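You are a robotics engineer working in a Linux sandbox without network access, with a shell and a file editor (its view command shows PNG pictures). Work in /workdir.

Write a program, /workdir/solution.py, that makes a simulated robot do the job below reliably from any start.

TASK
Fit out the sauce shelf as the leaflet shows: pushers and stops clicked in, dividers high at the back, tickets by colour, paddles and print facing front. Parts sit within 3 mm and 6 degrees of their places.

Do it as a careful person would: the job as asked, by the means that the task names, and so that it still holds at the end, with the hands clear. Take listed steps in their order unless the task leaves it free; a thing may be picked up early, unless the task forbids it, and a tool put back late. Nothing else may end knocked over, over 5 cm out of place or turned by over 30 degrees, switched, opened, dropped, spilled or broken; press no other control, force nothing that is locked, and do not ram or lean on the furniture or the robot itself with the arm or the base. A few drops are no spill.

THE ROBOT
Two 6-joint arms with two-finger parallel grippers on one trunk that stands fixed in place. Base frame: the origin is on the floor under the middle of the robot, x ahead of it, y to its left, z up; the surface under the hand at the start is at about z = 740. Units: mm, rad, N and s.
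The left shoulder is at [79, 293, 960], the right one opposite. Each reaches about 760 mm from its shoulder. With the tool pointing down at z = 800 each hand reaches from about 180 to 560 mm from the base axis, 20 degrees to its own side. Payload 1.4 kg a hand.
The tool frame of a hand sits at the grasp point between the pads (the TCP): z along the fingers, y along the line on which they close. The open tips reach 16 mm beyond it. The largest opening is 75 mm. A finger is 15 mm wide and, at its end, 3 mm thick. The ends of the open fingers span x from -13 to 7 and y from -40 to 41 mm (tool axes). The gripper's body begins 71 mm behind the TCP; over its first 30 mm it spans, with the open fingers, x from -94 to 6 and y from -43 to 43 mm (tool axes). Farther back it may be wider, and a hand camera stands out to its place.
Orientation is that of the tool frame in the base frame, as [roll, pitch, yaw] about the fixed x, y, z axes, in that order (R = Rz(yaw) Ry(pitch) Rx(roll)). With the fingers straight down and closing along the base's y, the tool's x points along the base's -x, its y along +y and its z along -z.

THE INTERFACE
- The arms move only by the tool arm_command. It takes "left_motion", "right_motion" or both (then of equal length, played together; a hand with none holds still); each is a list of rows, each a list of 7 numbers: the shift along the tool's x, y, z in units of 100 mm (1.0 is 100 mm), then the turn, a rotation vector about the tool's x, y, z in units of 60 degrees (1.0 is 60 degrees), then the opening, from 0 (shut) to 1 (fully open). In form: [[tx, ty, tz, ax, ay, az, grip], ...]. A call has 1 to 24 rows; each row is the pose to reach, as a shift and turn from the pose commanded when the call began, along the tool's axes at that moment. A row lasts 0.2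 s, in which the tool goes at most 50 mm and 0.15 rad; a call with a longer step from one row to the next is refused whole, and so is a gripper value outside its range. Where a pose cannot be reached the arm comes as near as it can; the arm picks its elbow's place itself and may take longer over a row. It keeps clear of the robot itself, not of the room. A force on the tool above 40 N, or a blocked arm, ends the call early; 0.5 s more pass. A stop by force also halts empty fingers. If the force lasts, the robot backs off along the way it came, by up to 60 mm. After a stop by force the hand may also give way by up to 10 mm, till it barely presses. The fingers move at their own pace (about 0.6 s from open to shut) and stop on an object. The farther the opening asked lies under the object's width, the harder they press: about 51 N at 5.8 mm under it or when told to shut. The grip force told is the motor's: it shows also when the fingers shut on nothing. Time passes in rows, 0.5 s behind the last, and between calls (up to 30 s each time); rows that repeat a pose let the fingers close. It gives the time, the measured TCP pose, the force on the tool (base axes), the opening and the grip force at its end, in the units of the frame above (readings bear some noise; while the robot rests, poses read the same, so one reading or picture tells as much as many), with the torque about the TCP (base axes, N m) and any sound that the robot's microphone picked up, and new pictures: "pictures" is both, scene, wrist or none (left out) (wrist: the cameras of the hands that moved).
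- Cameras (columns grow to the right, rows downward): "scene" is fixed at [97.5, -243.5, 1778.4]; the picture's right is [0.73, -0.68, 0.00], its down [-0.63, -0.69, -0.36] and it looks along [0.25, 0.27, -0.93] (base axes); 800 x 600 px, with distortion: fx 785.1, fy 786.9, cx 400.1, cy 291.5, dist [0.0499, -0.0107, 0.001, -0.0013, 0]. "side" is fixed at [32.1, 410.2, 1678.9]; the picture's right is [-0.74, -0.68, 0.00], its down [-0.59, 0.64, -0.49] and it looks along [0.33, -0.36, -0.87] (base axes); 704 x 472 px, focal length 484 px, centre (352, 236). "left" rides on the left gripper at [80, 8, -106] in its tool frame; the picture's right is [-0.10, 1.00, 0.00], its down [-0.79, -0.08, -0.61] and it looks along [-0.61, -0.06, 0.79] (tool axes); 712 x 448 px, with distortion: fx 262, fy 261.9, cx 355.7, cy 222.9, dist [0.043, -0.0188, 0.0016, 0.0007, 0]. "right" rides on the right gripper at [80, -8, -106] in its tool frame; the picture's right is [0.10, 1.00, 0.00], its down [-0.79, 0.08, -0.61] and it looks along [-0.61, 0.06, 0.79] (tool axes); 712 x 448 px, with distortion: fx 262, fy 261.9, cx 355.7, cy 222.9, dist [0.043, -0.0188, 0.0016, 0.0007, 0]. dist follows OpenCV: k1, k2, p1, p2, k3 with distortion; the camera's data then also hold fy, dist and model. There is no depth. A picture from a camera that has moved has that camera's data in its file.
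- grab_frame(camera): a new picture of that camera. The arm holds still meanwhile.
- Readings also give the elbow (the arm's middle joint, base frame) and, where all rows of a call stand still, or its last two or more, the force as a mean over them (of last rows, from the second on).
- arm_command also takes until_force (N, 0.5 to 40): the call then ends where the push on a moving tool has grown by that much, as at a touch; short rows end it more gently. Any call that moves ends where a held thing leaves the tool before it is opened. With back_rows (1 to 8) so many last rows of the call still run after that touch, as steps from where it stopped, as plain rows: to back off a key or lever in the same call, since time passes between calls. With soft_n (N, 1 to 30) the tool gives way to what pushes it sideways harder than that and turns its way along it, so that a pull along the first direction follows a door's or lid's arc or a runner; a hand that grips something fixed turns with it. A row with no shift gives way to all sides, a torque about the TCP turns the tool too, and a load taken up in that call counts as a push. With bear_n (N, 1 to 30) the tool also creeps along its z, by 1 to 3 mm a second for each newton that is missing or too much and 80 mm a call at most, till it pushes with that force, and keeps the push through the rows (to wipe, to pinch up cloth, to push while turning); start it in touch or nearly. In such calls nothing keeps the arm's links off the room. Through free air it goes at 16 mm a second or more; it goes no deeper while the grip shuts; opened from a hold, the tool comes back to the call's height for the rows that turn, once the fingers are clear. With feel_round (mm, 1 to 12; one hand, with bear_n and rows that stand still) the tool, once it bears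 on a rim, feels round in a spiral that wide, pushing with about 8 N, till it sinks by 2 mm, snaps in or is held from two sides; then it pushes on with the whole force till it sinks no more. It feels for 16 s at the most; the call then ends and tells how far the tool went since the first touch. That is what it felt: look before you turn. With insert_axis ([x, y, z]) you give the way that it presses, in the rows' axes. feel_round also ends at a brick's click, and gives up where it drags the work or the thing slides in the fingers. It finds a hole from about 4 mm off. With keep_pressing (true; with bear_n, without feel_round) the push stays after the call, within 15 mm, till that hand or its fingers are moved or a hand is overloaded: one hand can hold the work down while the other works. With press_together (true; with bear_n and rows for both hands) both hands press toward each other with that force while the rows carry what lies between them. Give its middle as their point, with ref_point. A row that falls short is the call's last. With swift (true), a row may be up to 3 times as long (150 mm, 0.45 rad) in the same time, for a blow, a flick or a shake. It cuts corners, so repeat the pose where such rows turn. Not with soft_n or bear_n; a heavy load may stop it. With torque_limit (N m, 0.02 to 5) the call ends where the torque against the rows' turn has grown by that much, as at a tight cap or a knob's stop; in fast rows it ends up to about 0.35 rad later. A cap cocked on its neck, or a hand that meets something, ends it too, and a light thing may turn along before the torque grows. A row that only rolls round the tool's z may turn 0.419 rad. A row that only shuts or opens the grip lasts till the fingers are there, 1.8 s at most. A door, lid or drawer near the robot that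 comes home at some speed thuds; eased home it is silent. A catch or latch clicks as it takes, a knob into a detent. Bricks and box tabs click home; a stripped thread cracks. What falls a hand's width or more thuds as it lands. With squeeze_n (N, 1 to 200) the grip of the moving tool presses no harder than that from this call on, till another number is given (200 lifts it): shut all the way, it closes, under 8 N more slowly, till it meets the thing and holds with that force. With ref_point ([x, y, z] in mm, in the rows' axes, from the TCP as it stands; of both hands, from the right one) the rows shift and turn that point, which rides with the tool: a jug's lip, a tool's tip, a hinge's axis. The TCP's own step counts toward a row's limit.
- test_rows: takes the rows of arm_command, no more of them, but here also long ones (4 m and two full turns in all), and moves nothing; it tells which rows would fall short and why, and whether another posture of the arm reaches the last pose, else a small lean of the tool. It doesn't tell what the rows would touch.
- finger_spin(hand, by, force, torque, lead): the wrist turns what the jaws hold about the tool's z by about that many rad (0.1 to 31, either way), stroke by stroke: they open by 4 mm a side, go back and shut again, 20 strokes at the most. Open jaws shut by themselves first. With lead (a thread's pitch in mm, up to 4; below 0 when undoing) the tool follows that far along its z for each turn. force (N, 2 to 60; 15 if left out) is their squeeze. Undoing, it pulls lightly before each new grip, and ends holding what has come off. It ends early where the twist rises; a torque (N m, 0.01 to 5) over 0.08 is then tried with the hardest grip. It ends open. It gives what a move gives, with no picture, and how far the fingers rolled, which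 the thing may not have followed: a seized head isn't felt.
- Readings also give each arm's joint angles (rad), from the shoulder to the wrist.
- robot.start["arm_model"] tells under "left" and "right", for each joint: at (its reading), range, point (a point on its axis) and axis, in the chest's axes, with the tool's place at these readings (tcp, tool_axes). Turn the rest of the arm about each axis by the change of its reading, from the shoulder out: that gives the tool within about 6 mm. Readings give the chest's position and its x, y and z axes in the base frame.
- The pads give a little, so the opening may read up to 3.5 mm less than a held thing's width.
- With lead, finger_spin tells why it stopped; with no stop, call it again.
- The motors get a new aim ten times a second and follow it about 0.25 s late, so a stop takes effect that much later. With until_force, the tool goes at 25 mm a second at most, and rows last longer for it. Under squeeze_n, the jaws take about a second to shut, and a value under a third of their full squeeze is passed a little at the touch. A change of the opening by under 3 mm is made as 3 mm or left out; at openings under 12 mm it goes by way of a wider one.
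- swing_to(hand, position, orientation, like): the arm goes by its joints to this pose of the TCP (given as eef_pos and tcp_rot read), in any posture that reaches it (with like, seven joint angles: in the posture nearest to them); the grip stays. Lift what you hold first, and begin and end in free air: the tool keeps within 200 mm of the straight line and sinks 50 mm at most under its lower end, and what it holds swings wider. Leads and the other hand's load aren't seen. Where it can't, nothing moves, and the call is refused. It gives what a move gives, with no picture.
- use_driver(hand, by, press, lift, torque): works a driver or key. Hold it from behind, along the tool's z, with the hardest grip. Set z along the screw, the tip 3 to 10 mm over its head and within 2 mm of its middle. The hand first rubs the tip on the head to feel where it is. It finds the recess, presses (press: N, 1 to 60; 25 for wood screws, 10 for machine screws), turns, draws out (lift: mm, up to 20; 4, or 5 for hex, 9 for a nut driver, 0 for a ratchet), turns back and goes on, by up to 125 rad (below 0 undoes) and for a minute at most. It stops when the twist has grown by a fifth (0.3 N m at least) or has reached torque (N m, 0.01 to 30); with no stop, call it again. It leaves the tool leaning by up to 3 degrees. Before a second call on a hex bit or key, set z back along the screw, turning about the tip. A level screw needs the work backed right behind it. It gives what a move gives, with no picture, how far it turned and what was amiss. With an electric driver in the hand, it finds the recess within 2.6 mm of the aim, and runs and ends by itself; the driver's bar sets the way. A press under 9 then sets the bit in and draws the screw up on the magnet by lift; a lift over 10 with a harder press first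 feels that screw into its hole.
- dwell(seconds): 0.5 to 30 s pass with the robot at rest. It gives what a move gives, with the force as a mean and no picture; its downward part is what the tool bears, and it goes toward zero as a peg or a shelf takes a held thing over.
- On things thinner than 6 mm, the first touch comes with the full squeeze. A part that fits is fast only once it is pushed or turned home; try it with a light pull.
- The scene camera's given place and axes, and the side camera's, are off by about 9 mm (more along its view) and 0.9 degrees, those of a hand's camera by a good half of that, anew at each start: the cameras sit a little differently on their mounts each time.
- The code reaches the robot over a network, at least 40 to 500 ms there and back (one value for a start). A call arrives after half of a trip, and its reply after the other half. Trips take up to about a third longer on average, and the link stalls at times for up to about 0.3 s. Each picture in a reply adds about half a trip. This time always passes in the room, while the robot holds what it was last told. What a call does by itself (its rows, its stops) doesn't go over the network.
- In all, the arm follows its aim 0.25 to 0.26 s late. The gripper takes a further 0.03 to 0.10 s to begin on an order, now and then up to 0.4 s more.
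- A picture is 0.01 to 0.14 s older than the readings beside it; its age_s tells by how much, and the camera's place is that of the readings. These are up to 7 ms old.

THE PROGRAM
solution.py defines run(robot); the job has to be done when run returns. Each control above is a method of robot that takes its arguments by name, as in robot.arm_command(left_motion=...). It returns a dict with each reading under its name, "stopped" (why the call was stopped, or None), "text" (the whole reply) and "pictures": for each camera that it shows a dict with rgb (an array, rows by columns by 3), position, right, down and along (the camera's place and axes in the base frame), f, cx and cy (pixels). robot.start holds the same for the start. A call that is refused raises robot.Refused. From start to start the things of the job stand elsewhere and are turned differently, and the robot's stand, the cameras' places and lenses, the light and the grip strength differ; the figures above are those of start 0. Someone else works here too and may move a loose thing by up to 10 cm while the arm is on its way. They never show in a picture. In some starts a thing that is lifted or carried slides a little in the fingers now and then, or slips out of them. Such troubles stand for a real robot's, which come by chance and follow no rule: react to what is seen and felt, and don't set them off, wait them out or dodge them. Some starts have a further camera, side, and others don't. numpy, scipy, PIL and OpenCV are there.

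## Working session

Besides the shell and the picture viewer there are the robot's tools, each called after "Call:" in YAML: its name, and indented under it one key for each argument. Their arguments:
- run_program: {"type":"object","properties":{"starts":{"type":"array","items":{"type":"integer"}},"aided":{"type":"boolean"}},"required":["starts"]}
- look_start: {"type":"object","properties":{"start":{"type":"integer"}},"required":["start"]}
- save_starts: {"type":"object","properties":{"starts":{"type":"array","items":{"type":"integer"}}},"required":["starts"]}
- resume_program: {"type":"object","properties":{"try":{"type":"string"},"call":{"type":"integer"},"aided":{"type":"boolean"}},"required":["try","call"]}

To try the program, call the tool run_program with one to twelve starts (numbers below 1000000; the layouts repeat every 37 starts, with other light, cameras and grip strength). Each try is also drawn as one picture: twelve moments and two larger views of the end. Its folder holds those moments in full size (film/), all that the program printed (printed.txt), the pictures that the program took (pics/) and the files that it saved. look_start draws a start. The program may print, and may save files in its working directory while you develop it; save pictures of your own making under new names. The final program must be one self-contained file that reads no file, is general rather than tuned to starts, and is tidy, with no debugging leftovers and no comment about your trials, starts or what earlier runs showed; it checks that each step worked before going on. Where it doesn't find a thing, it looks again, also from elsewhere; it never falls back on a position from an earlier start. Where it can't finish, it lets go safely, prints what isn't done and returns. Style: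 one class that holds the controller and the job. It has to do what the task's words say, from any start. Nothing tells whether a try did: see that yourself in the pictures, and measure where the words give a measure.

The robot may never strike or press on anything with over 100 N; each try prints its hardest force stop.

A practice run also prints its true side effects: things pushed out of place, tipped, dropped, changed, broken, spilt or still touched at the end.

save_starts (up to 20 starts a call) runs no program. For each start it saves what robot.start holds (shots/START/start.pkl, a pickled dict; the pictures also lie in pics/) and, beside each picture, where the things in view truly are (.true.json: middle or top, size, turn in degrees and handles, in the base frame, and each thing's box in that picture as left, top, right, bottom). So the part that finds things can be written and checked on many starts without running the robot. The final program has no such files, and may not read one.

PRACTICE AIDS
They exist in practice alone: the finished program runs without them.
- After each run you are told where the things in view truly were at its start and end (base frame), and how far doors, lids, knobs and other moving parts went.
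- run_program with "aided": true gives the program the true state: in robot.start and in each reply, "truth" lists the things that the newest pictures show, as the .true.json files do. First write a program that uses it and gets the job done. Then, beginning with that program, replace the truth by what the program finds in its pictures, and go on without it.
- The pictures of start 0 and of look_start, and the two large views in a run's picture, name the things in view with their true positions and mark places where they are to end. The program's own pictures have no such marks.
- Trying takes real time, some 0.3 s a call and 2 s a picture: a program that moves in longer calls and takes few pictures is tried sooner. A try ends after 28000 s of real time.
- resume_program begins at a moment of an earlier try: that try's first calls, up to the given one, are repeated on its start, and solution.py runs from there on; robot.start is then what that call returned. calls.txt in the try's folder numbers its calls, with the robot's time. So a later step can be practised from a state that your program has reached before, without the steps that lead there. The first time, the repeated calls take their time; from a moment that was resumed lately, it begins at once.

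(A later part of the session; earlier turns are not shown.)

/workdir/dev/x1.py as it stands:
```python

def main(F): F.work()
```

```bash
cd /workdir && cat src/b_shapes.py
```

```text
# ---------------------------------------------------------------- shapes

TABLE_Z = 740.
COLOURS = dict(table=(80, 110, 95), white=(225, 220, 205), wood=(205, 165, 105), clear=(200, 200, 215),
               black=(40, 42, 50), steel=(150, 155, 170), slot=(70, 60, 45), blue=(30, 60, 140),
               red=(200, 45, 45), green=(50, 150, 60), yellow=(215, 185, 30), shade=(120, 90, 60),
               room=(190, 190, 190))
LANES = dict(yellow=-88, green=0, red=88)
DIVIDER_ROWS = (-132, -44, 44, 132)
SHELF_REACH, LONGEST_DRAW, MOST_MOVES, MOST_MISHAPS = 392., 100., 70, 8
GROW = .2
FULL_GAP, GRASP_PLAY, RELEASE_PLAY = 75., 13., 8.


def solid(corners, colour, radius=0., spacing=2.5):
    """A convex body: its bounding planes, and points along its edges, which may be rounded."""
    corners = np.array(corners, float)
    hull = ConvexHull(corners)
    planes = np.unique(hull.equations.round(6), axis=0)
    touches = np.abs(corners @ planes[:, :3].T + planes[:, 3]) < 1e-3
    edges = []
    for a, b in itertools.combinations(range(len(corners)), 2):
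        faces, along = planes[touches[a] & touches[b], :3], corners[b] - corners[a]
        length = norm(along) - 2 * max(radius, .7)
        if len(faces) == 2 and length > 0:
            count = int(length / spacing) + 1
            points = corners[a] + along / 2 + np.outer((np.arange(count) + .5) / count - .5, unit(along) * length)
            edges.append(np.c_[points, np.tile([*unit(along), *faces.ravel(), radius], (count, 1))])
    return Record(corners=corners, planes=planes, edges=edges, colour=np.array(COLOURS[colour], float),
                  volume=hull.volume, centre=corners.mean(0), size=norm(corners - corners.mean(0), axis=1).max(),
                  finish=(colour, radius, spacing))


def box(xs, ys, zs, colour, radius=0., spacing=2.5):
    return solid(list(itertools.product(xs, ys, zs)), colour, radius, spacing)


def span(middle, width):
    return middle - width / 2, middle + width / 2


def shape(traced, untraced=(), by_hue=False):
    """Joins solids to a shape. The edges of the traced ones are sought in pictures, by hue alone if told so."""
    edges = [(number, edge) for number, body in enumerate(traced) for edge in body.edges]
    table = np.vstack([np.c_[edge, np.tile([number, line], (len(edge), 1))]
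                       for line, (number, edge) in enumerate(edges)])
    solids = [*traced, *untraced]
    middle = np.average([body.centre for body in solids], 0, [body.volume for body in solids])
    return Record(solids=solids, traced=traced, untraced=untraced, middle=middle, by_hue=by_hue,
                  corners=np.vstack([body.corners for body in solids]), points=table[:, :3], along=table[:, 3:6],
                  faces=table[:, 6:12].reshape(-1, 2, 3), radius=table[:, 12:13], owner=table[:, 13].astype(int),
                  line=table[:, 14].astype(int))


def joined(form, addition, T):
    """A shape with another one added to it at the pose T."""
    traced, untraced = ([solid(carry(T, body.corners), *body.finish) for body in bodies]
                        for bodies in (addition.traced, addition.untraced))
    return shape([*form.traced, *traced], [*form.untraced, *untraced])


def shelf_shape():
    """Like every part's frame, the shelf's has x toward the back, y to the left and its origin at the foot."""
    solids = [box((-115, 115), (-150, 150), (1.5, 10), "white", .7, 5),
              box((-115, -70), (-150, 150), (6, 22), "white", 0, 4),
              box((78, 115), (-150, 150), (6, 22), "white", 0, 4)]
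    slots = [(x, y, 20.8, 5.8) for x in (-93, 93) for y in DIVIDER_ROWS] + [(101, y, 10.8, 10.8) for y in (-88, 88)]
    studs = []
    for colour, y in LANES.items():
        solids.append(box((-70, 78), span(y, 40.2), (10, 14), colour, 1.1, 4))
        studs.append(box(span(48, 14), span(y, 14), (12, 24), "steel", 1.5))
        slots += [(-79, y, 5.8, 60.8), (-106, y, 5.8, 56.8)]
    return shape(solids + [box(span(x, a), span(y, b), (22, 22.02), "slot") for x, y, a, b in slots], studs)


def rack_shape(length, width):
    sides = span(0, length), span(0, width)
    return shape([box(*sides, (11.8, 12), "wood", 0, 4)], [box(*sides, (0, 11.8), "shade")])


def pusher_shape():
    coil = [(-1 + 12 * np.cos(a), y, 29 + 12 * np.sin(a)) for a in np.arange(10) * np.pi / 5 for y in (-11, 11)]
    return shape([box((-22, -17), (-26, 26), (0, 58), "black", 2, 1.5),
                  box((-19, 17), (-17, 17), (0, 16), "black", .3, 1.5),
                  box((-19, 12), (12, 17), (13, 44), "black", 2, 1.5),
                  box((-19, 12), (-17, -12), (13, 44), "black", 2, 1.5)], [solid(coil, "steel")])


def post(x, y, length, width, height, colour, radius):
    """An upright with a bevelled foot."""
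    return solid([(a, b, z) for z, bevel in ((0, 3), (1.5, 0), (height, 0))
                  for a in span(x, length - bevel) for b in span(y, width - bevel)], colour, radius, 1.5)


def plate_shape(width, height, colour):
    return shape([post(0, 0, 5, width, height, colour, .8)], by_hue=colour in LANES)


def divider_shape():
    profile = ((-104, 11), (104, 11), (104, 68), (53, 68), (-104, 40))
    return shape([solid([(x, y, z) for x, z in profile for y in (-2.5, 2.5)], "clear", 1)]
                 + [post(x, 0, 20, 5, 13, "clear", .7) for x in (-93, 93)])


def header_shape():
    return shape([box((-5, 5), (-100, 100), (79, 120), "blue", 2)]
                 + [post(0, y, 10, 10, 85, "blue", 1.2) for y in (-88, 88)])


@functools.lru_cache(maxsize=None)
def hand_shape(gap, sense):
    """The gripper in its tool frame: two fingers, each with a root and a toothed bar, and the body."""
    sections = ((14.5, -9.2, 0, 2.8), (-8, -27.6, .7, 5.8), (-49.5, -60.2, 2, 21.9))     # z, back, inner, outer
    fingers = [solid([(x, side * (gap / 2 + y), z) for z, back, *ys in piece for x in (back, 6.5) for y in ys],
                     "black", 0, 1.5) for side in (-1, 1) for piece in (sections[:2], sections[1:])]
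    rest = [box((-94, 6), (-43, 43), (-200, -71), "black")]
    for side, xs in ((sense, (-25, -10)), (-sense, (-78, -63))):
        rest += [box((-78, 0), side * np.add(gap / 2, (2, 25)), (-72, -49), "black"),
                 box(xs, side * np.add(gap / 2, (-42, 2)), (-72, -56), "black")]
    return shape(fingers, rest)


def ahead_of_robot(points):
    """How far points stay ahead of the robot's mounting plate and, above it, of the arms' bases."""
    return (points[:, 0] - np.interp(points[:, 2], (860, 875), (160, 140))).min()


def stances(form, step):
    """The poses in which a shape lies firmly on the plane z = 0, turned in steps of so many degrees."""
    poses = []
    for plane in np.unique(ConvexHull(form.corners).equations.round(6), axis=0):
        T = pose(pitch=np.degrees(np.arcsin(plane[0])), roll=np.degrees(np.arctan2(-plane[1], -plane[2])))
        corners = carry(T, form.corners - form.middle)
        height = -corners[:, 2].min()
        if -ConvexHull(corners[corners[:, 2] < .01 - height, :2]).equations[:, 2].max() > .3 * height:
            poses += [pose(z=height, yaw=yaw) @ T @ pose(*-form.middle) for yaw in range(0, 360, step)]
    return poses


def entry(body, eye, rays, grow=0.):
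    """Where the rays (eye + t * ray) enter a solid: t, or infinity for those that miss it."""
    room = -(body.planes[:, :3] @ eye + body.planes[:, 3] - grow)
    rate = rays @ body.planes[:, :3].T + 1e-12
    t = room / rate
    near, far = np.where(rate < 0, t, 0).max(1), np.where(rate > 0, t, np.inf).min(1)
    return np.where((near < far) & (far > 0), near, np.inf)


def cast(placed, eye, rays):
    """Depth and colour along rays through (shape, pose, growth) triples; the table lies behind them."""
    depth, colour = np.full(len(rays), np.inf), np.tile(np.array(COLOURS["table"], float), (len(rays), 1))
    for form, T, grow in placed:
        start, local = carry(inv(T), eye), rays @ T[:3, :3]
        heading = unit(local)
        for body in form.solids:
            to = body.centre - start
            near = np.flatnonzero(to @ to - (heading @ to) ** 2 < (body.size + 2 * abs(grow)) ** 2)
            if len(near):
                t = entry(body, start, local[near], grow)
                first = t < depth[near]
                depth[near[first]], colour[near[first]] = t[first], body.colour
    return depth, colour


def distance(solids, points):
    """About how far the nearest of the points lies outside the solids."""
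    return min((points @ body.planes[:, :3].T + body.planes[:, 3]).max(1).min() for body in solids)


def separation(solids, form, T):
    """About how far a shape at the pose T is from the solids."""
    return min(distance(solids, carry(T, form.points[::2])),
               distance(form.solids, carry(inv(T), np.vstack([body.corners for body in solids]))))


# ---------------------------------------------------------------- pictures

def project(view, points):
    """Pixels of points that are given in the camera's frame."""
    xy = points[..., :2] / np.maximum(points[..., 2:], 1e-3)
    r2 = np.minimum((xy ** 2).sum(-1, keepdims=True), 3.2)
    k1, k2, p1, p2 = view.dist[:4]
    bent = xy * (1 + k1 * r2 + k2 * r2 ** 2 + 2 * np.clip(xy, -2, 2) @ [[p2], [p1]]) + r2 * [p2, p1]
    return np.clip(bent * view.focal + view.centre, -9999, 9999)


def in_frame(view, pixels):
    return ((pixels > 4) & (pixels < np.array(view.image.shape[1::-1]) - 5)).all(-1)


def sample(image, pixels):
    return cv2.remap(image, pixels.astype(np.float32), None, cv2.INTER_LINEAR, borderMode=cv2.BORDER_REPLICATE)


def trace(view, rim, T):
    """An outline's pixels and outward normals, and how a step of its pose moves it along them."""
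    pixels = project(view, carry(T, rim.points))
    slope = np.stack([project(view, carry(T, rim.points + .01 * e)) - pixels for e in np.eye(3)], 2) / .01
    normals = unit(np.einsum("nij,nj->ni", slope, rim.along)) @ [[0, 1], [-1, 0]]
    normals *= np.sign(np.einsum("ni,nij,nj->n", normals, slope, rim.outward))[:, None]
    rate = np.einsum("ni,nij->nj", normals, slope)
    grain = np.maximum(1, norm(rate, axis=1, keepdims=True) / 3)        # very near edges count in coarser pixels
    return pixels, normals * grain, np.c_[rate, np.cross(rim.points, rate)] / grain


def seek_edges(view, rim, pixels, normals, reach):
    """Offset and strength of the expected change of colour along each normal."""
    steps = np.arange(-reach - 1.5, reach + 1.51, .5)
    lines = pixels[:, None] + normals[:, None] * steps[:, None]
    aside = (normals @ [[0, 1], [-1, 0]])[:, None]
    profile = np.einsum("nsc,nc->ns", sum(sample(view.image, lines + k * aside) for k in (-1, 0, 1)) / 3, rim.contrast)
    fall, steps = (profile[:, :-4] - profile[:, 4:]) / 2, steps[3:-3]
    fall[rim.faint] = np.maximum(fall, -.6 * fall)[rim.faint]
    peaks = np.where((fall[:, 1:-1] >= fall[:, :-2]) & (fall[:, 1:-1] > fall[:, 2:]), fall[:, 1:-1], 0).clip(0)
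    rows, best = np.arange(len(pixels)), (np.sqrt(peaks) * np.exp(-.5 * (steps / reach) ** 2)).argmax(1)
    a, b, c = (fall[rows, best + k] for k in range(3))
    return steps[best] + np.clip((a - c) / np.minimum(a - 2 * b + c, -1e-6), -1, 1) / 4, peaks[rows, best]


def likeness(ground, model, mask):
    """The correlation of a masked model with a picture at every shift; hue counts more than brightness."""
    ground, model = (image - .65 * image.mean(2, keepdims=True) for image in (ground, model))
    mask = mask / mask.sum()
    model = model - np.tensordot(mask, model, 2)

    def mean(image, weights):
        return cv2.matchTemplate(np.ascontiguousarray(image), weights, cv2.TM_CCORR)

    variance = mean((ground ** 2).sum(2), mask) - sum(mean(ground[..., c], mask) ** 2 for c in range(3))
    power = np.tensordot(mask, model ** 2, 2).sum()
    return mean(ground, model * mask[..., None]) / np.sqrt((variance.clip(0) + .15 * power) * power)


def distinct(matches, thing, shift, turn):
    """Drops each (score, pose) that lies within shift and turn of a better one."""
    kept = []
    for score, T in matches:
        if all(norm(carry(T - U, thing.shape.middle)) > shift or norm(pose_step(inv(U) @ T)[3:]) > turn
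               for _, U in kept):
            kept.append((score, T))
        if len(kept) == 8:
            break
    return kept


# ---------------------------------------------------------------- how the parts are held and seated

def grasps(*holds):
    """Tool poses in a part's frame, all round each hold: (place of the pads, yaw of the hand, width, cost)."""
    return [Record(T=tool_pose(*place, yaw + turn, pitch) @ pose(3, 0, -3), width=width, cost=cost)
            for place, yaw, width, cost in holds for turn in (0, 180) for pitch in np.arange(-135, 136, 7.5)]


KINDS = dict(
    pusher=Record(depth=10, clicks=True, feet=[(0, -15, 0), (0, 15, 0)], wiggle=.7,
                  grasps=grasps(((4, 0, 36), 0, 34, 0), ((-19.5, 0, 48), 0, 52, 1),
                                ((-5, 12, 33), 90, 34, 6), ((-5, -12, 33), 90, 34, 6))),
    stop=Record(depth=12, clicks=True, feet=[(0, -30, 0), (0, 30, 0)], wiggle=.7,
                grasps=grasps(((0, 0, 42), 0, 60, 0))),
    ticket=Record(depth=12, clicks=False, feet=[(0, -28, 0), (0, 28, 0)], wiggle=.7,
                  grasps=grasps(((-2, 0, 33), 0, 56, 0))),
    divider=Record(depth=11, clicks=False, feet=[(-93, 0, 0), (93, 0, 0)], wiggle=1.1,
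                   grasps=grasps(((10, 0, 50), 0, 5, 0), ((38, 0, 57), 0, 5, .3), ((-35, 0, 42), 0, 5, .6))),
    header=Record(depth=12, clicks=False, feet=[(0, -88, 0), (0, 88, 0)], wiggle=1.1,
                  grasps=grasps(*(((0, y, 108), 90, 10, abs(y) / 50) for y in range(-75, 76, 25)))))


def in_seat(part):
    """The covariance of the pose of a part in its seat, where it may stand high or lean about its feet."""
    hinge = np.r_[0, 0, 0, unit(np.array(KINDS[part.name].feet[1]))]
    return spread(.4, .4, 1.5, .8, .8, .4) + np.outer(hinge, hinge) * np.radians(3) ** 2
```

```bash
cd /workdir && cat src/e_motion.py src/f_plan.py
```

```text
    # ------------------------------------------------------------ moving

    def play(self, arm, aims):
        """Runs the arm through joint aims, a row each."""
        poses, last = [forward(arm.chain, arm.aim)[0]], arm.aim
        for aim in aims:
            step = inv(poses[-1]) @ forward(arm.chain, aim)[0]
            rows = int(max(norm(step[:3, 3]) / 42, norm(pose_step(step)[3:]) / .135)) + 1
            poses += [forward(arm.chain, q)[0] for q in np.linspace(last, aim, rows + 1)[1:]]
            last = aim
        arm.aim = last
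        for first in range(0, len(poses) - 1, 24):
            steps = [inv(poses[first]) @ T for T in poses[first + 1:first + 25]]
            rows = [[*T[:3, 3] / 100, *pose_step(T)[3:] / np.radians(60), arm.gap / FULL_GAP] for T in steps]
            self.take_reading(self.robot.arm_command(**{arm.side + "_motion": np.array(rows).tolist()}))
            if self.reading["stopped"] or "out of reach" in self.reading["text"]:
                self.note("stopped", [l for l in self.reading["text"].split("\n") if not l.startswith(("left_", "right_", "chest"))], aims[-1])  # DEV
                reason = self.reading["stopped"] or "out of reach"
                self.regain_aim(arm)
                raise RuntimeError(f"the {arm.side} arm stopped short ({reason})")

    def regain_aim(self, arm):
        """Rows count from the last aim, which a stop leaves unknown; an absolute order sets it again."""
        place, turn, angles = (self.reading[arm.side + key] for key in ("_eef_pos", "_tcp_rot", "_joint angles"))
        arm.aim, arm.bias = arm.q, np.zeros(6)
        self.take_reading(self.robot.swing_to(hand=arm.side, position=place, orientation=turn, like=angles))

    def angles_for(self, arm, T):
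        """The joint readings at which the hand truly has the pose T."""
        q = joint_angles(arm.chain, pose(*arm.chain.origin) @ inv(arm.base.T) @ T, .975)
        q = q - (self.causes(arm, q, 0) * arm.errors).sum(0)
        return np.clip(q, arm.chain.low + .06, arm.chain.high - .06)

    def follow(self, arm, path):
        """Moves through joint angles, aiming beyond them by what friction holds back, and learns how much that is."""
        heading = np.tanh(np.diff([arm.q, *path], axis=0) / .0007)
        self.play(arm, path + arm.bias + TRAIL * heading)
        if norm((forward(arm.chain, path[-1])[0] - self.read_pose(arm))[:3, 3]) > 24:
            raise RuntimeError(f"something is in the {arm.side} hand's way")
        miss = np.clip(path[-1] - arm.q, -.015, .015) * np.abs(heading[-1])
        arm.bias = np.clip(arm.bias + .45 * miss, -.04, .04)

    def glide(self, arm, T, pace=25.):
        """Moves the hand along a straight line, by about pace mm a row."""
        start = self.where(arm.hand)
        turn, shift = pose_step(inv(start) @ T)[3:], T[:3, 3] - start[:3, 3]
        rows = int(max(norm(shift), 220 * norm(turn)) / pace) + 1
        self.follow(arm, np.array([
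            self.angles_for(arm, pose(*shift * share) @ start @ step_pose(np.r_[0, 0, 0, turn * share]))
            for share in np.linspace(0, 1, rows + 1)[1:]]))

    def settle(self, arm, T, tolerance, pace, points=((0, 0, 0),)):
        """Glides to T and corrects until the points of the hand are within tolerance of their places."""
        for _ in range(4):
            self.glide(arm, T, pace)
            miss = carry(T - self.where(arm.hand), points)
            self.note("settle", miss[0], (self.angles_for(arm, T) - arm.q) * 1000, arm.bias * 1000)  # DEV
            if norm(miss * (1, 1, .5), axis=1).max() < tolerance:
                break

    def raised(self, arm, T, height):
        """T, moved clear of the robot and by height over the table, and tipped forward if it is out of reach."""
        corners = [arm.hand.shape.corners, arm.housing.corners]
        if arm.load:
            corners.append(carry(arm.load.T, arm.load.shape.corners))
        pivot = pose(*(T @ arm.load.T if arm.load else T)[:3, 3])
        for pitch in range(0, 46, 3):
            U = pivot @ pose(pitch=-pitch) @ inv(pivot) @ T
            points = carry(U, np.vstack(corners))
            U = pose(max(0, -ahead_of_robot(points)), 0, max(0, TABLE_Z + height - points[:, 2].min())) @ U
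            if norm((self.hand_at(arm, self.angles_for(arm, pose(4, 0, 4) @ U)) - pose(4, 0, 4) @ U)[:3, 3]) < 1:
                break
        return U

    def travel(self, arm, T):
        """Goes up, across above everything, and down to T."""
        here = self.where(arm.hand)
        way = np.linspace(here[:2, 3], T[:2, 3], 8)
        corners = np.vstack([[*way[0], TABLE_Z + 58]] + [carry(self.where(thing), thing.shape.corners)
                                                         for thing in self.things() if thing is not arm.load])
        height = corners[norm(corners[:, None, :2] - way, axis=2).min(1) < 200, 2].max() - TABLE_Z + 24
        start, end = self.raised(arm, here, height), self.raised(arm, T, height)
        if start[2, 3] > here[2, 3] + 5:
            self.glide(arm, start)
        goal = self.angles_for(arm, end)
        path = np.linspace(arm.q, goal, int(np.abs(goal - arm.q).max() / .08) + 2)[1:-1]
        self.follow(arm, np.array([*(self.angles_for(arm, self.raised(arm, self.hand_at(arm, q), height))
                                     for q in path), goal]))
        if end[2, 3] > T[2, 3] + 1:
            self.glide(arm, T)

    def hand_at(self, arm, q):
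        """The hand's true pose at the joint readings q."""
        return arm.base.T @ pose(*-arm.chain.origin) @ forward(arm.chain, q + (self.causes(arm, q, 0) * arm.errors).sum(0))[0]

    def open_to(self, arm, gap):
        arm.gap = float(np.clip(gap, 0, FULL_GAP))
        self.play(arm, [arm.aim] * 2)

    def park(self, arm):
        spot = tool_pose(245, arm.sense * 500, TABLE_Z + 220, yaw=arm.sense * 30)
        if norm((self.where(arm.hand) - spot)[:3, 3]) > 60:
            self.travel(arm, spot)

    def engage(self, arm):
        """Gives an arm the room to work."""
        self.park(self.left if arm is self.right else self.right)

    def lean(self, arm, q, forces, points):
        """The aim at which the arm, held at q, pushes with forces at points of the room."""
        wrench = np.c_[np.atleast_2d(forces), np.cross(np.atleast_2d(points), forces)].sum(0)
        return q + arm.bias + forward(arm.chain, q)[1].T @ wrench / 1000 / STIFFNESS

    # ------------------------------------------------------------ planning

    def posture_costs(self, arm, hands):
        """How awkward each hand pose is; infinite where the arm cannot take it, or not lift from it."""
        shift = pose(*arm.chain.origin) @ inv(arm.base.T)
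        q = np.stack([joint_angles(arm.chain, shift @ pose(z=z) @ hands) for z in (0, 35)]) - arm.errors[0]
        margin = np.minimum(q - arm.chain.low - (0, 0, .22, 0, 0, 0), arm.chain.high - q).min((0, -1))
        pitch = np.degrees(np.arctan2(-hands[..., 2, 0], -hands[..., 2, 2]))
        usable = (margin > .1) & (-50 < pitch) & (pitch < 70) & (np.abs(hands[..., 2, 1]) < .3)
        return np.where(usable, ((pitch - 15) / 35) ** 2 + .15 / np.maximum(margin, .1), np.inf)

    def clearance(self, arm, part, place, grasp, play):
        """The room round the hand when it holds a part at a place or opens by play; its body's counts half."""
        hand, room = place @ grasp.T, np.inf
        shut, opened = hand_shape(grasp.width, arm.sense), hand_shape(grasp.width + play, arm.sense)
        if separation([*opened.solids, arm.housing], part.shape, inv(grasp.T)) < 3:
            return 0.
        others = [(thing.shape, inv(hand) @ self.where(thing)) for thing in self.things()
                  if thing is not part and norm((self.where(thing) - hand)[:2, 3]) < 360]
        for solids, share in (([*opened.untraced, *shut.untraced, arm.housing], .5), (opened.traced + shut.traced, 1)):
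            corners = carry(hand, np.vstack([body.corners for body in solids]))
            room = min(room, ahead_of_robot(corners), share * (corners[:, 2].min() - TABLE_Z))
            for other in others:
                if room > 0:
                    room = min(room, share * separation(solids, *other))
        return room

    def can_press(self, arm, place, grasp):
        """Whether the aim that gives a clicking part its hardest push stays clear of the robot."""
        aim = self.lean(arm, self.angles_for(arm, place @ grasp.T), (0, 0, -30), place[:3, 3])
        return ahead_of_robot(carry(forward(arm.chain, aim)[0], [*arm.hand.shape.corners, *arm.housing.corners])) > -5

    def free_spots(self, part):
        """Spots on the table that are clear of all other things."""
        others = [(thing.shape.solids, inv(self.where(thing))) for thing in self.things() if thing is not part]
        points = np.array(list(itertools.product(range(200, 620, 45), range(-560, 560, 45), [TABLE_Z + 8])))
        return [pose(*point[:2], TABLE_Z) for point in points[self.off_table(points) < -15]
                if all(distance(solids, carry(T, [point])) > 50 for solids, T in others)]

    def rests(self, part):
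        """Places where a part can be put down on its way: (holder, pose on it) pairs."""
        if part.name == "divider":
            places = [(self.shelf, pose(0, y, 11)) for y in DIVIDER_ROWS]
        elif part.name == "ticket":
            places = [(self.shelf, pose(-106, y, 10)) for y in LANES.values()]
        elif part.name == "pusher":
            spots = [(self.shelf, pose(-22, y, 14)) for y in LANES.values()]
            spots += [(None, spot) for spot in self.free_spots(part)]
            ups = np.array([(0, 0, 1), (1, 0, 0), self.where(part)[2, :3]])
            ways = [T for T in stances(part.shape, 30) if (ups @ T[2, :3]).max() > .95]
            return [(holder, spot @ way) for holder, spot in spots for way in ways]
        else:
            places = []
        return [(holder, T) for holder, T in places
                if all(norm((self.where(holder) @ T - self.where(thing))[:3, 3]) > 15 for thing in self.things())]

    def plan(self, part, goal):
        """The first move of the best way to bring a part to its goal on the shelf, with regrasps if need be."""
        places = [(None, self.where(part)), (self.shelf, goal), *self.rests(part)]
        poses = np.array([self.where(holder) @ T if holder else T for holder, T in places])
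        holds = list(itertools.product(self.arms, KINDS[part.name].grasps))
        hands = poses[:, None] @ np.array([grasp.T for grasp in KINDS[part.name].grasps])
        costs = np.hstack([self.posture_costs(arm, hands) for arm in self.arms]) + [grasp.cost for _, grasp in holds]
        for arm, shunned in part.shunned:
            costs += [3 * (other is arm and norm(pose_step(inv(shunned.T) @ grasp.T) * [1, 1, 1, 60, 60, 60]) < 20)
                      for other, grasp in holds]
        detour = 4 + norm(poses[:, :2, 3] - poses[0, :2, 3], axis=1) / 400
        checked = set()
        while len(checked) < 1500:
            total, layers, best = np.r_[0, np.full(len(places) - 1, np.inf)], [], (np.inf, 0)
            for moves in range(1, 5):
                taken = total[:, None] + costs
                put = taken.min(0) + costs
                layers.append((taken.argmin(0), put.argmin(1)))
                total = put.min(1) + detour
                best = min(best, (total[1], moves))
                total[:2] = np.inf
            (cost, moves), place, steps = best, 1, []
            if cost == np.inf:
                break
            for sources, means in layers[moves - 1::-1]:
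                steps += [(place, means[place]), (sources[means[place]], means[place])]
                place = steps[-1][0]
            if checked.issuperset(steps):
                place, hold = steps[-2]
                return Record(cost=cost, part=part, arm=holds[hold][0], grasp=holds[hold][1], holder=places[place][0],
                              T=places[place][1], final=moves == 1)
            for place, hold in set(steps) - checked:
                arm, grasp = holds[hold]
                room = self.clearance(arm, part, poses[place], grasp, RELEASE_PLAY if place == 1 else GRASP_PLAY)
                costs[place, hold] += (6 / min(room, 6)) ** 2 - 1 if room > 2 else np.inf
                if place == 1 and KINDS[part.name].clicks and not self.can_press(arm, poses[1], grasp):
                    costs[place, hold] += 8
                checked.add((place, hold))
        return None
```

```bash
cd /workdir && export OMP_NUM_THREADS=1 && cat dev/build.py && cat dev/lg && sed -i 's/MOST_MISHAPS = 392., 100., 70, 8/MOST_MISHAPS = 392., 100., 80, 10/' src/b_shapes.py && python dev/build.py dev/x1.py && wc solution.py
```

```text
"""build.py [final | tail.py ...] -> solution.py ; always writes tmp/sol.py (importable, with DEV lines)"""
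import sys,glob,re
body=''.join(open(f).read() for f in sorted(glob.glob('/workdir/src/[a-z]_*.py')))
open('/workdir/tmp/sol.py','w').write(body)
if sys.argv[1:]==['final']:
    open('/workdir/solution.py','w').write(''.join(l for l in body.splitlines(True) if '# DEV' not in l))
elif sys.argv[1:]:
    open('/workdir/solution.py','w').write(body+''.join(open(f).read() if f.endswith('.py') else f+'\n' for f in ['/workdir/dev/wrap.py']+sys.argv[1:]))
#!/bin/bash
# lg RUN [from [to]] : the log without good fits
f=$(ls -d /workdir/runs/$1*|head -1)/log.txt
awk -F'[][]' -v a=${2:-0} -v b=${3:-99999} '$2+0>=a && $2+0<=b || $0!~/^\[/' $f | grep -v "${X:-try \|settle\|OK  sh}" | sed 's/  */ /g' | cut -c1-${W:-200}
 1468  9389 78734 solution.py
```

Call:
run_program:
  starts: [4,11,107,112,118,2]

```text
start 4: the program ran to its end; ended at 1164 s after 823 calls; force stops 0; side effects: none; picture: runs/030_start4/film.png
truly, at the start (base frame, mm): lane divider middle [500.0, 181.0, 775.0], turned -90.0 degrees; lane divider middle [500.0, 223.0, 775.0], turned -90.0 degrees; lane divider middle [500.0, 265.0, 775.0], turned -90.0 degrees; lane divider middle [500.0, 307.0, 775.0], turned -90.0 degrees; marinara ticket middle [565.0, -383.0, 758.0], turned -90.0 degrees; pesto ticket middle [625.0, -383.0, 758.0], turned -90.0 degrees; alfredo ticket middle [505.0, -383.0, 758.0], turned -90.0 degrees; header sign middle [500.0, 353.0, 800.0], turned 0.0 degrees; pusher middle [352.0, -209.0, 769.0], turned -75.0 degrees; front stop middle [505.0, -287.0, 766.0], turned -90.0 degrees; pusher middle [357.0, -345.0, 759.0], turned 34.0 degrees; front stop middle [565.0, -287.0, 766.0], turned -90.0 degrees; pusher middle [427.0, -435.0, 759.0], turned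 82.0 degrees; front stop middle [625.0, -287.0, 766.0], turned -90.0 degrees; sealed dip cup middle [385.0, 498.0, 760.0], turned -90.0 degrees; frozen spinach stromboli middle [525.0, 498.0, 756.0], turned -93.0 degrees
truly, at the end (base frame, mm): lane divider middle [444.0, -167.0, 785.0], turned -89.0 degrees; lane divider middle [443.0, -80.0, 785.0], turned -90.0 degrees; lane divider middle [442.0, 8.0, 785.0], turned -90.0 degrees; lane divider middle [442.0, 97.0, 785.0], turned -89.0 degrees; marinara ticket middle [336.0, 52.0, 768.0], turned -90.0 degrees; pesto ticket middle [337.0, -36.0, 768.0], turned -90.0 degrees; alfredo ticket middle [337.0, -124.0, 768.0], turned -90.0 degrees; header sign middle [544.0, -35.0, 810.0], turned -90.0 degrees; pusher middle [488.0, 53.0, 783.0], turned -89.0 degrees; front stop middle [363.0, 52.0, 776.0], turned -90.0 degrees; pusher middle [489.0, -123.0, 783.0], turned -90.0 degrees; front stop middle [364.0, -36.0, 776.0], turned -90.0 degrees; pusher middle [488.0, -35.0, 783.0], turned -90.0 degrees; front stop middle [364.0, -124.0, 776.0], turned -90.0 degrees; sealed dip cup middle [385.0, 498.0, 760.0], turned -90.0 degrees; brown pizza box inner wall middle [480.0, 595.0, 741.0], turned to 0.0 degrees (shut 90.0, open 0.0)
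truly, parts that move: brown pizza box left front ear turns from 90 (shut) to 0 (open) degrees: 0 at the start, 0 to 0 on the way, 0 at the end; brown pizza box inner wall turns from 90 (shut) to 0 (open) degrees: 0 at the start, 0 to 0 on the way, 0 at the end
Mishap: the pusher isn't where it was
Mishap: the right arm stopped short (out of reach)
Mishap: the right arm stopped short (out of reach)
Mishap: the right arm stopped short (out of reach)
Mishap: the right arm stopped short (out of reach)
Mishap: the right arm stopped short (out of reach)
Mishap: the right arm stopped short (out of reach)
Mishap: the right arm stopped short (out of reach)
Mishap: the right arm stopped short (out of reach)
Mishap: the right arm stopped short (out of reach)
The shelf has not been pushed back to its place.
calls 823 robot t 1163.6 real 911 in calls 831

start 11: the program ran to its end; ended at 765 s after 476 calls; force stops 0; side effects: none; picture: runs/030_start11/film.png
truly, at the start (base frame, mm): lane divider middle [550.0, 131.0, 775.0], turned -90.0 degrees; lane divider middle [550.0, 173.0, 775.0], turned -90.0 degrees; lane divider middle [550.0, 215.0, 775.0], turned -90.0 degrees; lane divider middle [550.0, 257.0, 775.0], turned -90.0 degrees; marinara ticket middle [615.0, -433.0, 758.0], turned -90.0 degrees; pesto ticket middle [675.0, -433.0, 758.0], turned -90.0 degrees; alfredo ticket middle [555.0, -433.0, 758.0], turned -90.0 degrees; header sign middle [550.0, 303.0, 800.0], turned 0.0 degrees; pusher middle [474.0, -315.0, 769.0], turned -75.0 degrees; front stop middle [555.0, -337.0, 766.0], turned -90.0 degrees; pusher middle [418.0, -397.0, 769.0], turned -123.0 degrees; front stop middle [615.0, -337.0, 766.0], turned -90.0 degrees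; pusher middle [476.0, -479.0, 769.0], turned -85.0 degrees; front stop middle [675.0, -337.0, 766.0], turned -90.0 degrees; sealed dip cup middle [435.0, 448.0, 760.0], turned -90.0 degrees; brown pizza box left front ear middle [404.0, 598.0, 741.0], turned to 0.0 degrees (shut 90.0, open 0.0)
truly, at the end (base frame, mm): lane divider middle [452.0, -226.0, 785.0], turned -93.0 degrees; lane divider middle [457.0, -137.0, 785.0], turned -92.0 degrees; lane divider middle [459.0, -49.0, 785.0], turned -92.0 degrees; lane divider middle [550.0, 257.0, 775.0], turned -90.0 degrees; marinara ticket middle [615.0, -433.0, 758.0], turned -90.0 degrees; pesto ticket middle [675.0, -433.0, 758.0], turned -90.0 degrees; alfredo ticket middle [555.0, -433.0, 758.0], turned -90.0 degrees; header sign middle [550.0, 303.0, 800.0], turned 0.0 degrees; pusher middle [507.0, -8.0, 783.0], turned -92.0 degrees; front stop middle [383.0, -2.0, 776.0], turned -93.0 degrees; pusher middle [503.0, -95.0, 783.0], turned -93.0 degrees; front stop middle [379.0, -90.0, 776.0], turned -93.0 degrees; pusher middle [500.0, -183.0, 783.0], turned -93.0 degrees; front stop middle [375.0, -178.0, 776.0], turned -93.0 degrees; sealed dip cup middle [435.0, 448.0, 760.0], turned -90.0 degrees; brown pizza box left front ear middle [404.0, 598.0, 741.0], turned to 0.0 degrees (shut 90.0, open 0.0)
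truly, parts that move: brown pizza box left front ear turns from 90 (shut) to 0 (open) degrees: 0 at the start, 0 to 0 on the way, 0 at the end
Mishap: the right arm stopped short (out of reach)
Mishap: no hand can bring a divider to its place
Mishap: no hand can bring a divider to its place
Mishap: no hand can bring a divider to its place
Mishap: no hand can bring a divider to its place
Mishap: no hand can bring a divider to its place
Mishap: no hand can bring a divider to its place
Mishap: no hand can bring a divider to its place
Mishap: no hand can bring a divider to its place
Mishap: no hand can bring a divider to its place
Not fitted: divider, ticket, ticket, ticket, header
The shelf has not been pushed back to its place.
calls 476 robot t 764.9 real 603 in calls 552

start 107: the program ran to its end; ended at 1829 s after 1376 calls; force stops 0; side effects: lanes divider is still touched; picture: runs/030_start107/film.png
truly, at the start (base frame, mm): lane divider middle [500.0, 181.0, 775.0], turned -90.0 degrees; lane divider middle [500.0, 223.0, 775.0], turned -90.0 degrees; lane divider middle [500.0, 265.0, 775.0], turned -90.0 degrees; lane divider middle [500.0, 307.0, 775.0], turned -90.0 degrees; marinara ticket middle [565.0, -383.0, 758.0], turned -90.0 degrees; pesto ticket middle [625.0, -383.0, 758.0], turned -90.0 degrees; alfredo ticket middle [505.0, -383.0, 758.0], turned -90.0 degrees; header sign middle [500.0, 353.0, 800.0], turned 0.0 degrees; pusher middle [384.0, -263.0, 759.0], turned -112.0 degrees; front stop middle [505.0, -287.0, 766.0], turned -90.0 degrees; pusher middle [361.0, -338.0, 769.0], turned -91.0 degrees; front stop middle [565.0, -287.0, 766.0], turned -90.0 degrees; pusher middle [398.0, -423.0, 759.0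], turned 119.0 degrees; front stop middle [625.0, -287.0, 766.0], turned -90.0 degrees; sealed dip cup middle [385.0, 498.0, 760.0], turned -90.0 degrees; frozen spinach stromboli middle [525.0, 498.0, 756.0], turned -93.0 degrees
truly, at the end (base frame, mm): lane divider middle [443.0, -172.0, 785.0], turned -85.0 degrees; lane divider middle [435.0, -85.0, 785.0], turned -85.0 degrees; lane divider middle [235.0, 486.0, 929.0], turned -60.0 degrees; lane divider middle [500.0, 307.0, 775.0], turned -90.0 degrees; marinara ticket middle [565.0, -383.0, 758.0], turned -90.0 degrees; pesto ticket middle [625.0, -383.0, 758.0], turned -90.0 degrees; alfredo ticket middle [505.0, -383.0, 758.0], turned -90.0 degrees; header sign middle [500.0, 353.0, 800.0], turned 0.0 degrees; pusher middle [477.0, -37.0, 783.0], turned -85.0 degrees; front stop middle [345.0, 40.0, 776.0], turned -85.0 degrees; pusher middle [469.0, 50.0, 783.0], turned -85.0 degrees; front stop middle [353.0, -48.0, 776.0], turned -85.0 degrees; pusher middle [484.0, -125.0, 783.0], turned -85.0 degrees; front stop middle [360.0, -136.0, 776.0], turned -85.0 degrees; sealed dip cup middle [385.0, 498.0, 760.0], turned -90.0 degrees; brown pizza box left front ear middle [354.0, 648.0, 741.0], turned to 0.0 degrees (shut 90.0, open 0.0)
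truly, parts that move: brown pizza box left front ear turns from 90 (shut) to 0 (open) degrees: 0 at the start, 0 to 0 on the way, 0 at the end
Mishap: the divider doesn't go in
Mishap: the divider doesn't go in
Mishap: the divider doesn't go in
Mishap: the divider doesn't go in
Mishap: the divider doesn't go in
Mishap: the divider doesn't go in
Mishap: the divider doesn't go in
Mishap: the divider doesn't go in
Mishap: the divider doesn't go in
Mishap: the divider doesn't go in
Mishap: something is in the left hand's way
Not fitted: divider, divider, ticket, ticket, ticket, header
The shelf has not been pushed back to its place.
calls 1376 robot t 1829.0 real 1985 in calls 1920

start 112: the program ran to its end; ended at 1245 s after 848 calls; force stops 0; side effects: none; picture: runs/030_start112/film.png
truly, at the start (base frame, mm): lane divider middle [500.0, 281.0, 775.0], turned -90.0 degrees; lane divider middle [500.0, 323.0, 775.0], turned -90.0 degrees; lane divider middle [500.0, 365.0, 775.0], turned -90.0 degrees; lane divider middle [500.0, 407.0, 775.0], turned -90.0 degrees; marinara ticket middle [565.0, -283.0, 758.0], turned -90.0 degrees; pesto ticket middle [625.0, -283.0, 758.0], turned -90.0 degrees; alfredo ticket middle [505.0, -283.0, 758.0], turned -90.0 degrees; header sign middle [500.0, 453.0, 800.0], turned 0.0 degrees; pusher middle [386.0, -157.0, 759.0], turned 121.0 degrees; front stop middle [505.0, -187.0, 766.0], turned -90.0 degrees; pusher middle [372.0, -251.0, 769.0], turned -88.0 degrees; front stop middle [565.0, -187.0, 766.0], turned -90.0 degrees; pusher middle [403.0, -326.0, 769.0], turned -110.0 degrees; front stop middle [625.0, -187.0, 766.0], turned -90.0 degrees; sauce shelf middle [510.0, 60.0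, 752.0], turned -90.0 degrees; punch carrier middle [545.0, -685.0, 751.0], turned -90.0 degrees
truly, at the end (base frame, mm): lane divider middle [453.0, -74.0, 785.0], turned -90.0 degrees; lane divider middle [452.0, 13.0, 785.0], turned -90.0 degrees; lane divider middle [452.0, 101.0, 785.0], turned -90.0 degrees; lane divider middle [452.0, 189.0, 785.0], turned -90.0 degrees; marinara ticket middle [346.0, 145.0, 768.0], turned -90.0 degrees; pesto ticket middle [347.0, 56.0, 768.0], turned -90.0 degrees; alfredo ticket middle [346.0, -31.0, 768.0], turned -90.0 degrees; header sign middle [553.0, 58.0, 810.0], turned -90.0 degrees; pusher middle [498.0, -31.0, 783.0], turned -90.0 degrees; front stop middle [373.0, 145.0, 776.0], turned -90.0 degrees; pusher middle [498.0, 145.0, 783.0], turned -90.0 degrees; front stop middle [373.0, 57.0, 776.0], turned -90.0 degrees; pusher middle [498.0, 57.0, 783.0], turned -91.0 degrees; front stop middle [374.0, -31.0, 776.0], turned -90.0 degrees; sealed dip cup middle [385.0, 598.0, 760.0], turned -90.0 degrees; brown pizza box left front ear middle [354.0, 748.0, 741.0], turned to 0.0 degrees (shut 90.0, open 0.0)
truly, parts that move: brown pizza box left front ear turns from 90 (shut) to 0 (open) degrees: 0 at the start, 0 to 0 on the way, 0 at the end
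Mishap: the left arm stopped short (out of reach)
Mishap: the left arm stopped short (out of reach)
Mishap: the left arm stopped short (out of reach)
Mishap: the left arm stopped short (out of reach)
Mishap: the left arm stopped short (out of reach)
Mishap: the left arm stopped short (out of reach)
Mishap: the left arm stopped short (out of reach)
Mishap: the left arm stopped short (out of reach)
Mishap: a divider doesn't sit right
Mishap: the left arm stopped short (out of reach)
The shelf has not been pushed back to its place.
calls 848 robot t 1244.7 real 948 in calls 863

start 118: the program ran to its end; ended at 1350 s after 755 calls; force stops 0; side effects: none; picture: runs/030_start118/film.png
truly, at the start (base frame, mm): lane divider middle [500.0, 281.0, 775.0], turned -90.0 degrees; lane divider middle [500.0, 323.0, 775.0], turned -90.0 degrees; lane divider middle [500.0, 365.0, 775.0], turned -90.0 degrees; lane divider middle [500.0, 407.0, 775.0], turned -90.0 degrees; marinara ticket middle [565.0, -283.0, 758.0], turned -90.0 degrees; pesto ticket middle [625.0, -283.0, 758.0], turned -90.0 degrees; alfredo ticket middle [505.0, -283.0, 758.0], turned -90.0 degrees; header sign middle [500.0, 453.0, 800.0], turned 0.0 degrees; pusher middle [375.0, -144.0, 769.0], turned -79.0 degrees; front stop middle [505.0, -187.0, 766.0], turned -90.0 degrees; pusher middle [357.0, -228.0, 759.0], turned 179.0 degrees; front stop middle [565.0, -187.0, 766.0], turned -90.0 degrees; pusher middle [358.0, -324.0, 769.0], turned -116.0 degrees; front stop middle [625.0, -187.0, 766.0], turned -90.0 degrees; sealed dip cup middle [385.0, 598.0, 760.0], turned -90.0 degrees; frozen spinach stromboli middle [525.0, 598.0, 756.0], turned -93.0 degrees
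truly, at the end (base frame, mm): lane divider middle [466.0, -72.0, 785.0], turned -89.0 degrees; lane divider middle [465.0, 16.0, 785.0], turned -89.0 degrees; lane divider middle [464.0, 103.0, 785.0], turned -89.0 degrees; lane divider middle [464.0, 192.0, 785.0], turned -89.0 degrees; marinara ticket middle [358.0, 146.0, 768.0], turned -90.0 degrees; pesto ticket middle [360.0, 59.0, 768.0], turned -90.0 degrees; alfredo ticket middle [359.0, -29.0, 768.0], turned -90.0 degrees; header sign middle [566.0, 60.0, 810.0], turned -90.0 degrees; pusher middle [510.0, 148.0, 783.0], turned -89.0 degrees; front stop middle [385.0, 147.0, 776.0], turned -90.0 degrees; pusher middle [511.0, -28.0, 783.0], turned -90.0 degrees; front stop middle [386.0, 59.0, 776.0], turned -90.0 degrees; pusher middle [510.0, 60.0, 783.0], turned -91.0 degrees; front stop middle [386.0, -29.0, 776.0], turned -90.0 degrees; sealed dip cup middle [385.0, 598.0, 760.0], turned -90.0 degrees; brown pizza box left front ear middle [354.0, 748.0, 741.0], turned to 0.0 degrees (shut 90.0, open 0.0)
truly, parts that move: brown pizza box left front ear turns from 90 (shut) to 0 (open) degrees: 0 at the start, 0 to 0 on the way, 0 at the end
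Mishap: the left arm stopped short (out of reach)
Mishap: the left arm stopped short (out of reach)
Mishap: the left arm stopped short (out of reach)
Mishap: the left arm stopped short (out of reach)
Mishap: the left arm stopped short (out of reach)
Mishap: the left arm stopped short (out of reach)
Mishap: the left arm stopped short (out of reach)
Mishap: the left arm stopped short (out of reach)
Mishap: the left arm stopped short (out of reach)
Mishap: the left arm stopped short (out of reach)
The shelf has not been pushed back to its place.
calls 755 robot t 1350.2 real 957 in calls 879

start 2: the program ran to its end; ended at 923 s after 592 calls; force stops 0; side effects: lanes ticket is still touched; picture: runs/030_start2/film.png
truly, at the start (base frame, mm): lane divider middle [450.0, 331.0, 775.0], turned -90.0 degrees; lane divider middle [450.0, 373.0, 775.0], turned -90.0 degrees; lane divider middle [450.0, 415.0, 775.0], turned -90.0 degrees; lane divider middle [450.0, 457.0, 775.0], turned -90.0 degrees; marinara ticket middle [515.0, -233.0, 758.0], turned -90.0 degrees; pesto ticket middle [575.0, -233.0, 758.0], turned -90.0 degrees; alfredo ticket middle [455.0, -233.0, 758.0], turned -90.0 degrees; header sign middle [450.0, 503.0, 800.0], turned 0.0 degrees; pusher middle [288.0, -72.0, 769.0], turned -71.0 degrees; front stop middle [455.0, -137.0, 766.0], turned -90.0 degrees; pusher middle [298.0, -174.0, 769.0], turned -70.0 degrees; front stop middle [515.0, -137.0, 766.0], turned -90.0 degrees; pusher middle [379.0, -219.0, 769.0], turned -63.0 degrees; front stop middle [575.0, -137.0, 766.0], turned -90.0 degrees; sauce shelf middle [460.0, 110.0, 752.0], turned -90.0 degrees; punch carrier middle [495.0, -635.0, 751.0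], turned -90.0 degrees
truly, at the end (base frame, mm): lane divider middle [443.0, -22.0, 785.0], turned -90.0 degrees; lane divider middle [443.0, 65.0, 785.0], turned -90.0 degrees; lane divider middle [443.0, 153.0, 785.0], turned -90.0 degrees; lane divider middle [442.0, 241.0, 785.0], turned -90.0 degrees; marinara ticket middle [236.0, -490.0, 944.0], turned -120.0 degrees; pesto ticket middle [575.0, -233.0, 758.0], turned -90.0 degrees; alfredo ticket middle [455.0, -233.0, 758.0], turned -90.0 degrees; header sign middle [450.0, 503.0, 800.0], turned 0.0 degrees; pusher middle [488.0, 197.0, 783.0], turned -90.0 degrees; front stop middle [364.0, 197.0, 776.0], turned -89.0 degrees; pusher middle [489.0, 21.0, 783.0], turned -90.0 degrees; front stop middle [364.0, 109.0, 776.0], turned -90.0 degrees; pusher middle [489.0, 109.0, 783.0], turned -91.0 degrees; front stop middle [365.0, 21.0, 776.0], turned -90.0 degrees; sealed dip cup middle [335.0, 648.0, 760.0], turned -90.0 degrees; frozen spinach stromboli middle [475.0, 648.0, 756.0], turned -93.0 degrees
Mishap: the pusher isn't where it was
Mishap: the left arm stopped short (out of reach)
Mishap: the right arm stopped short (out of reach)
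Mishap: the right arm stopped short (out of reach)
Mishap: the right arm stopped short (out of reach)
Mishap: the right arm stopped short (out of reach)
Mishap: the right arm stopped short (out of reach)
Mishap: the right arm stopped short (out of reach)
Mishap: the right arm stopped short (out of reach)
Mishap: the right arm stopped short (out of reach)
Mishap: the right arm stopped short (out of reach)
Not fitted: ticket, ticket, ticket, header
calls 592 robot t 922.6 real 762 in calls 692
```

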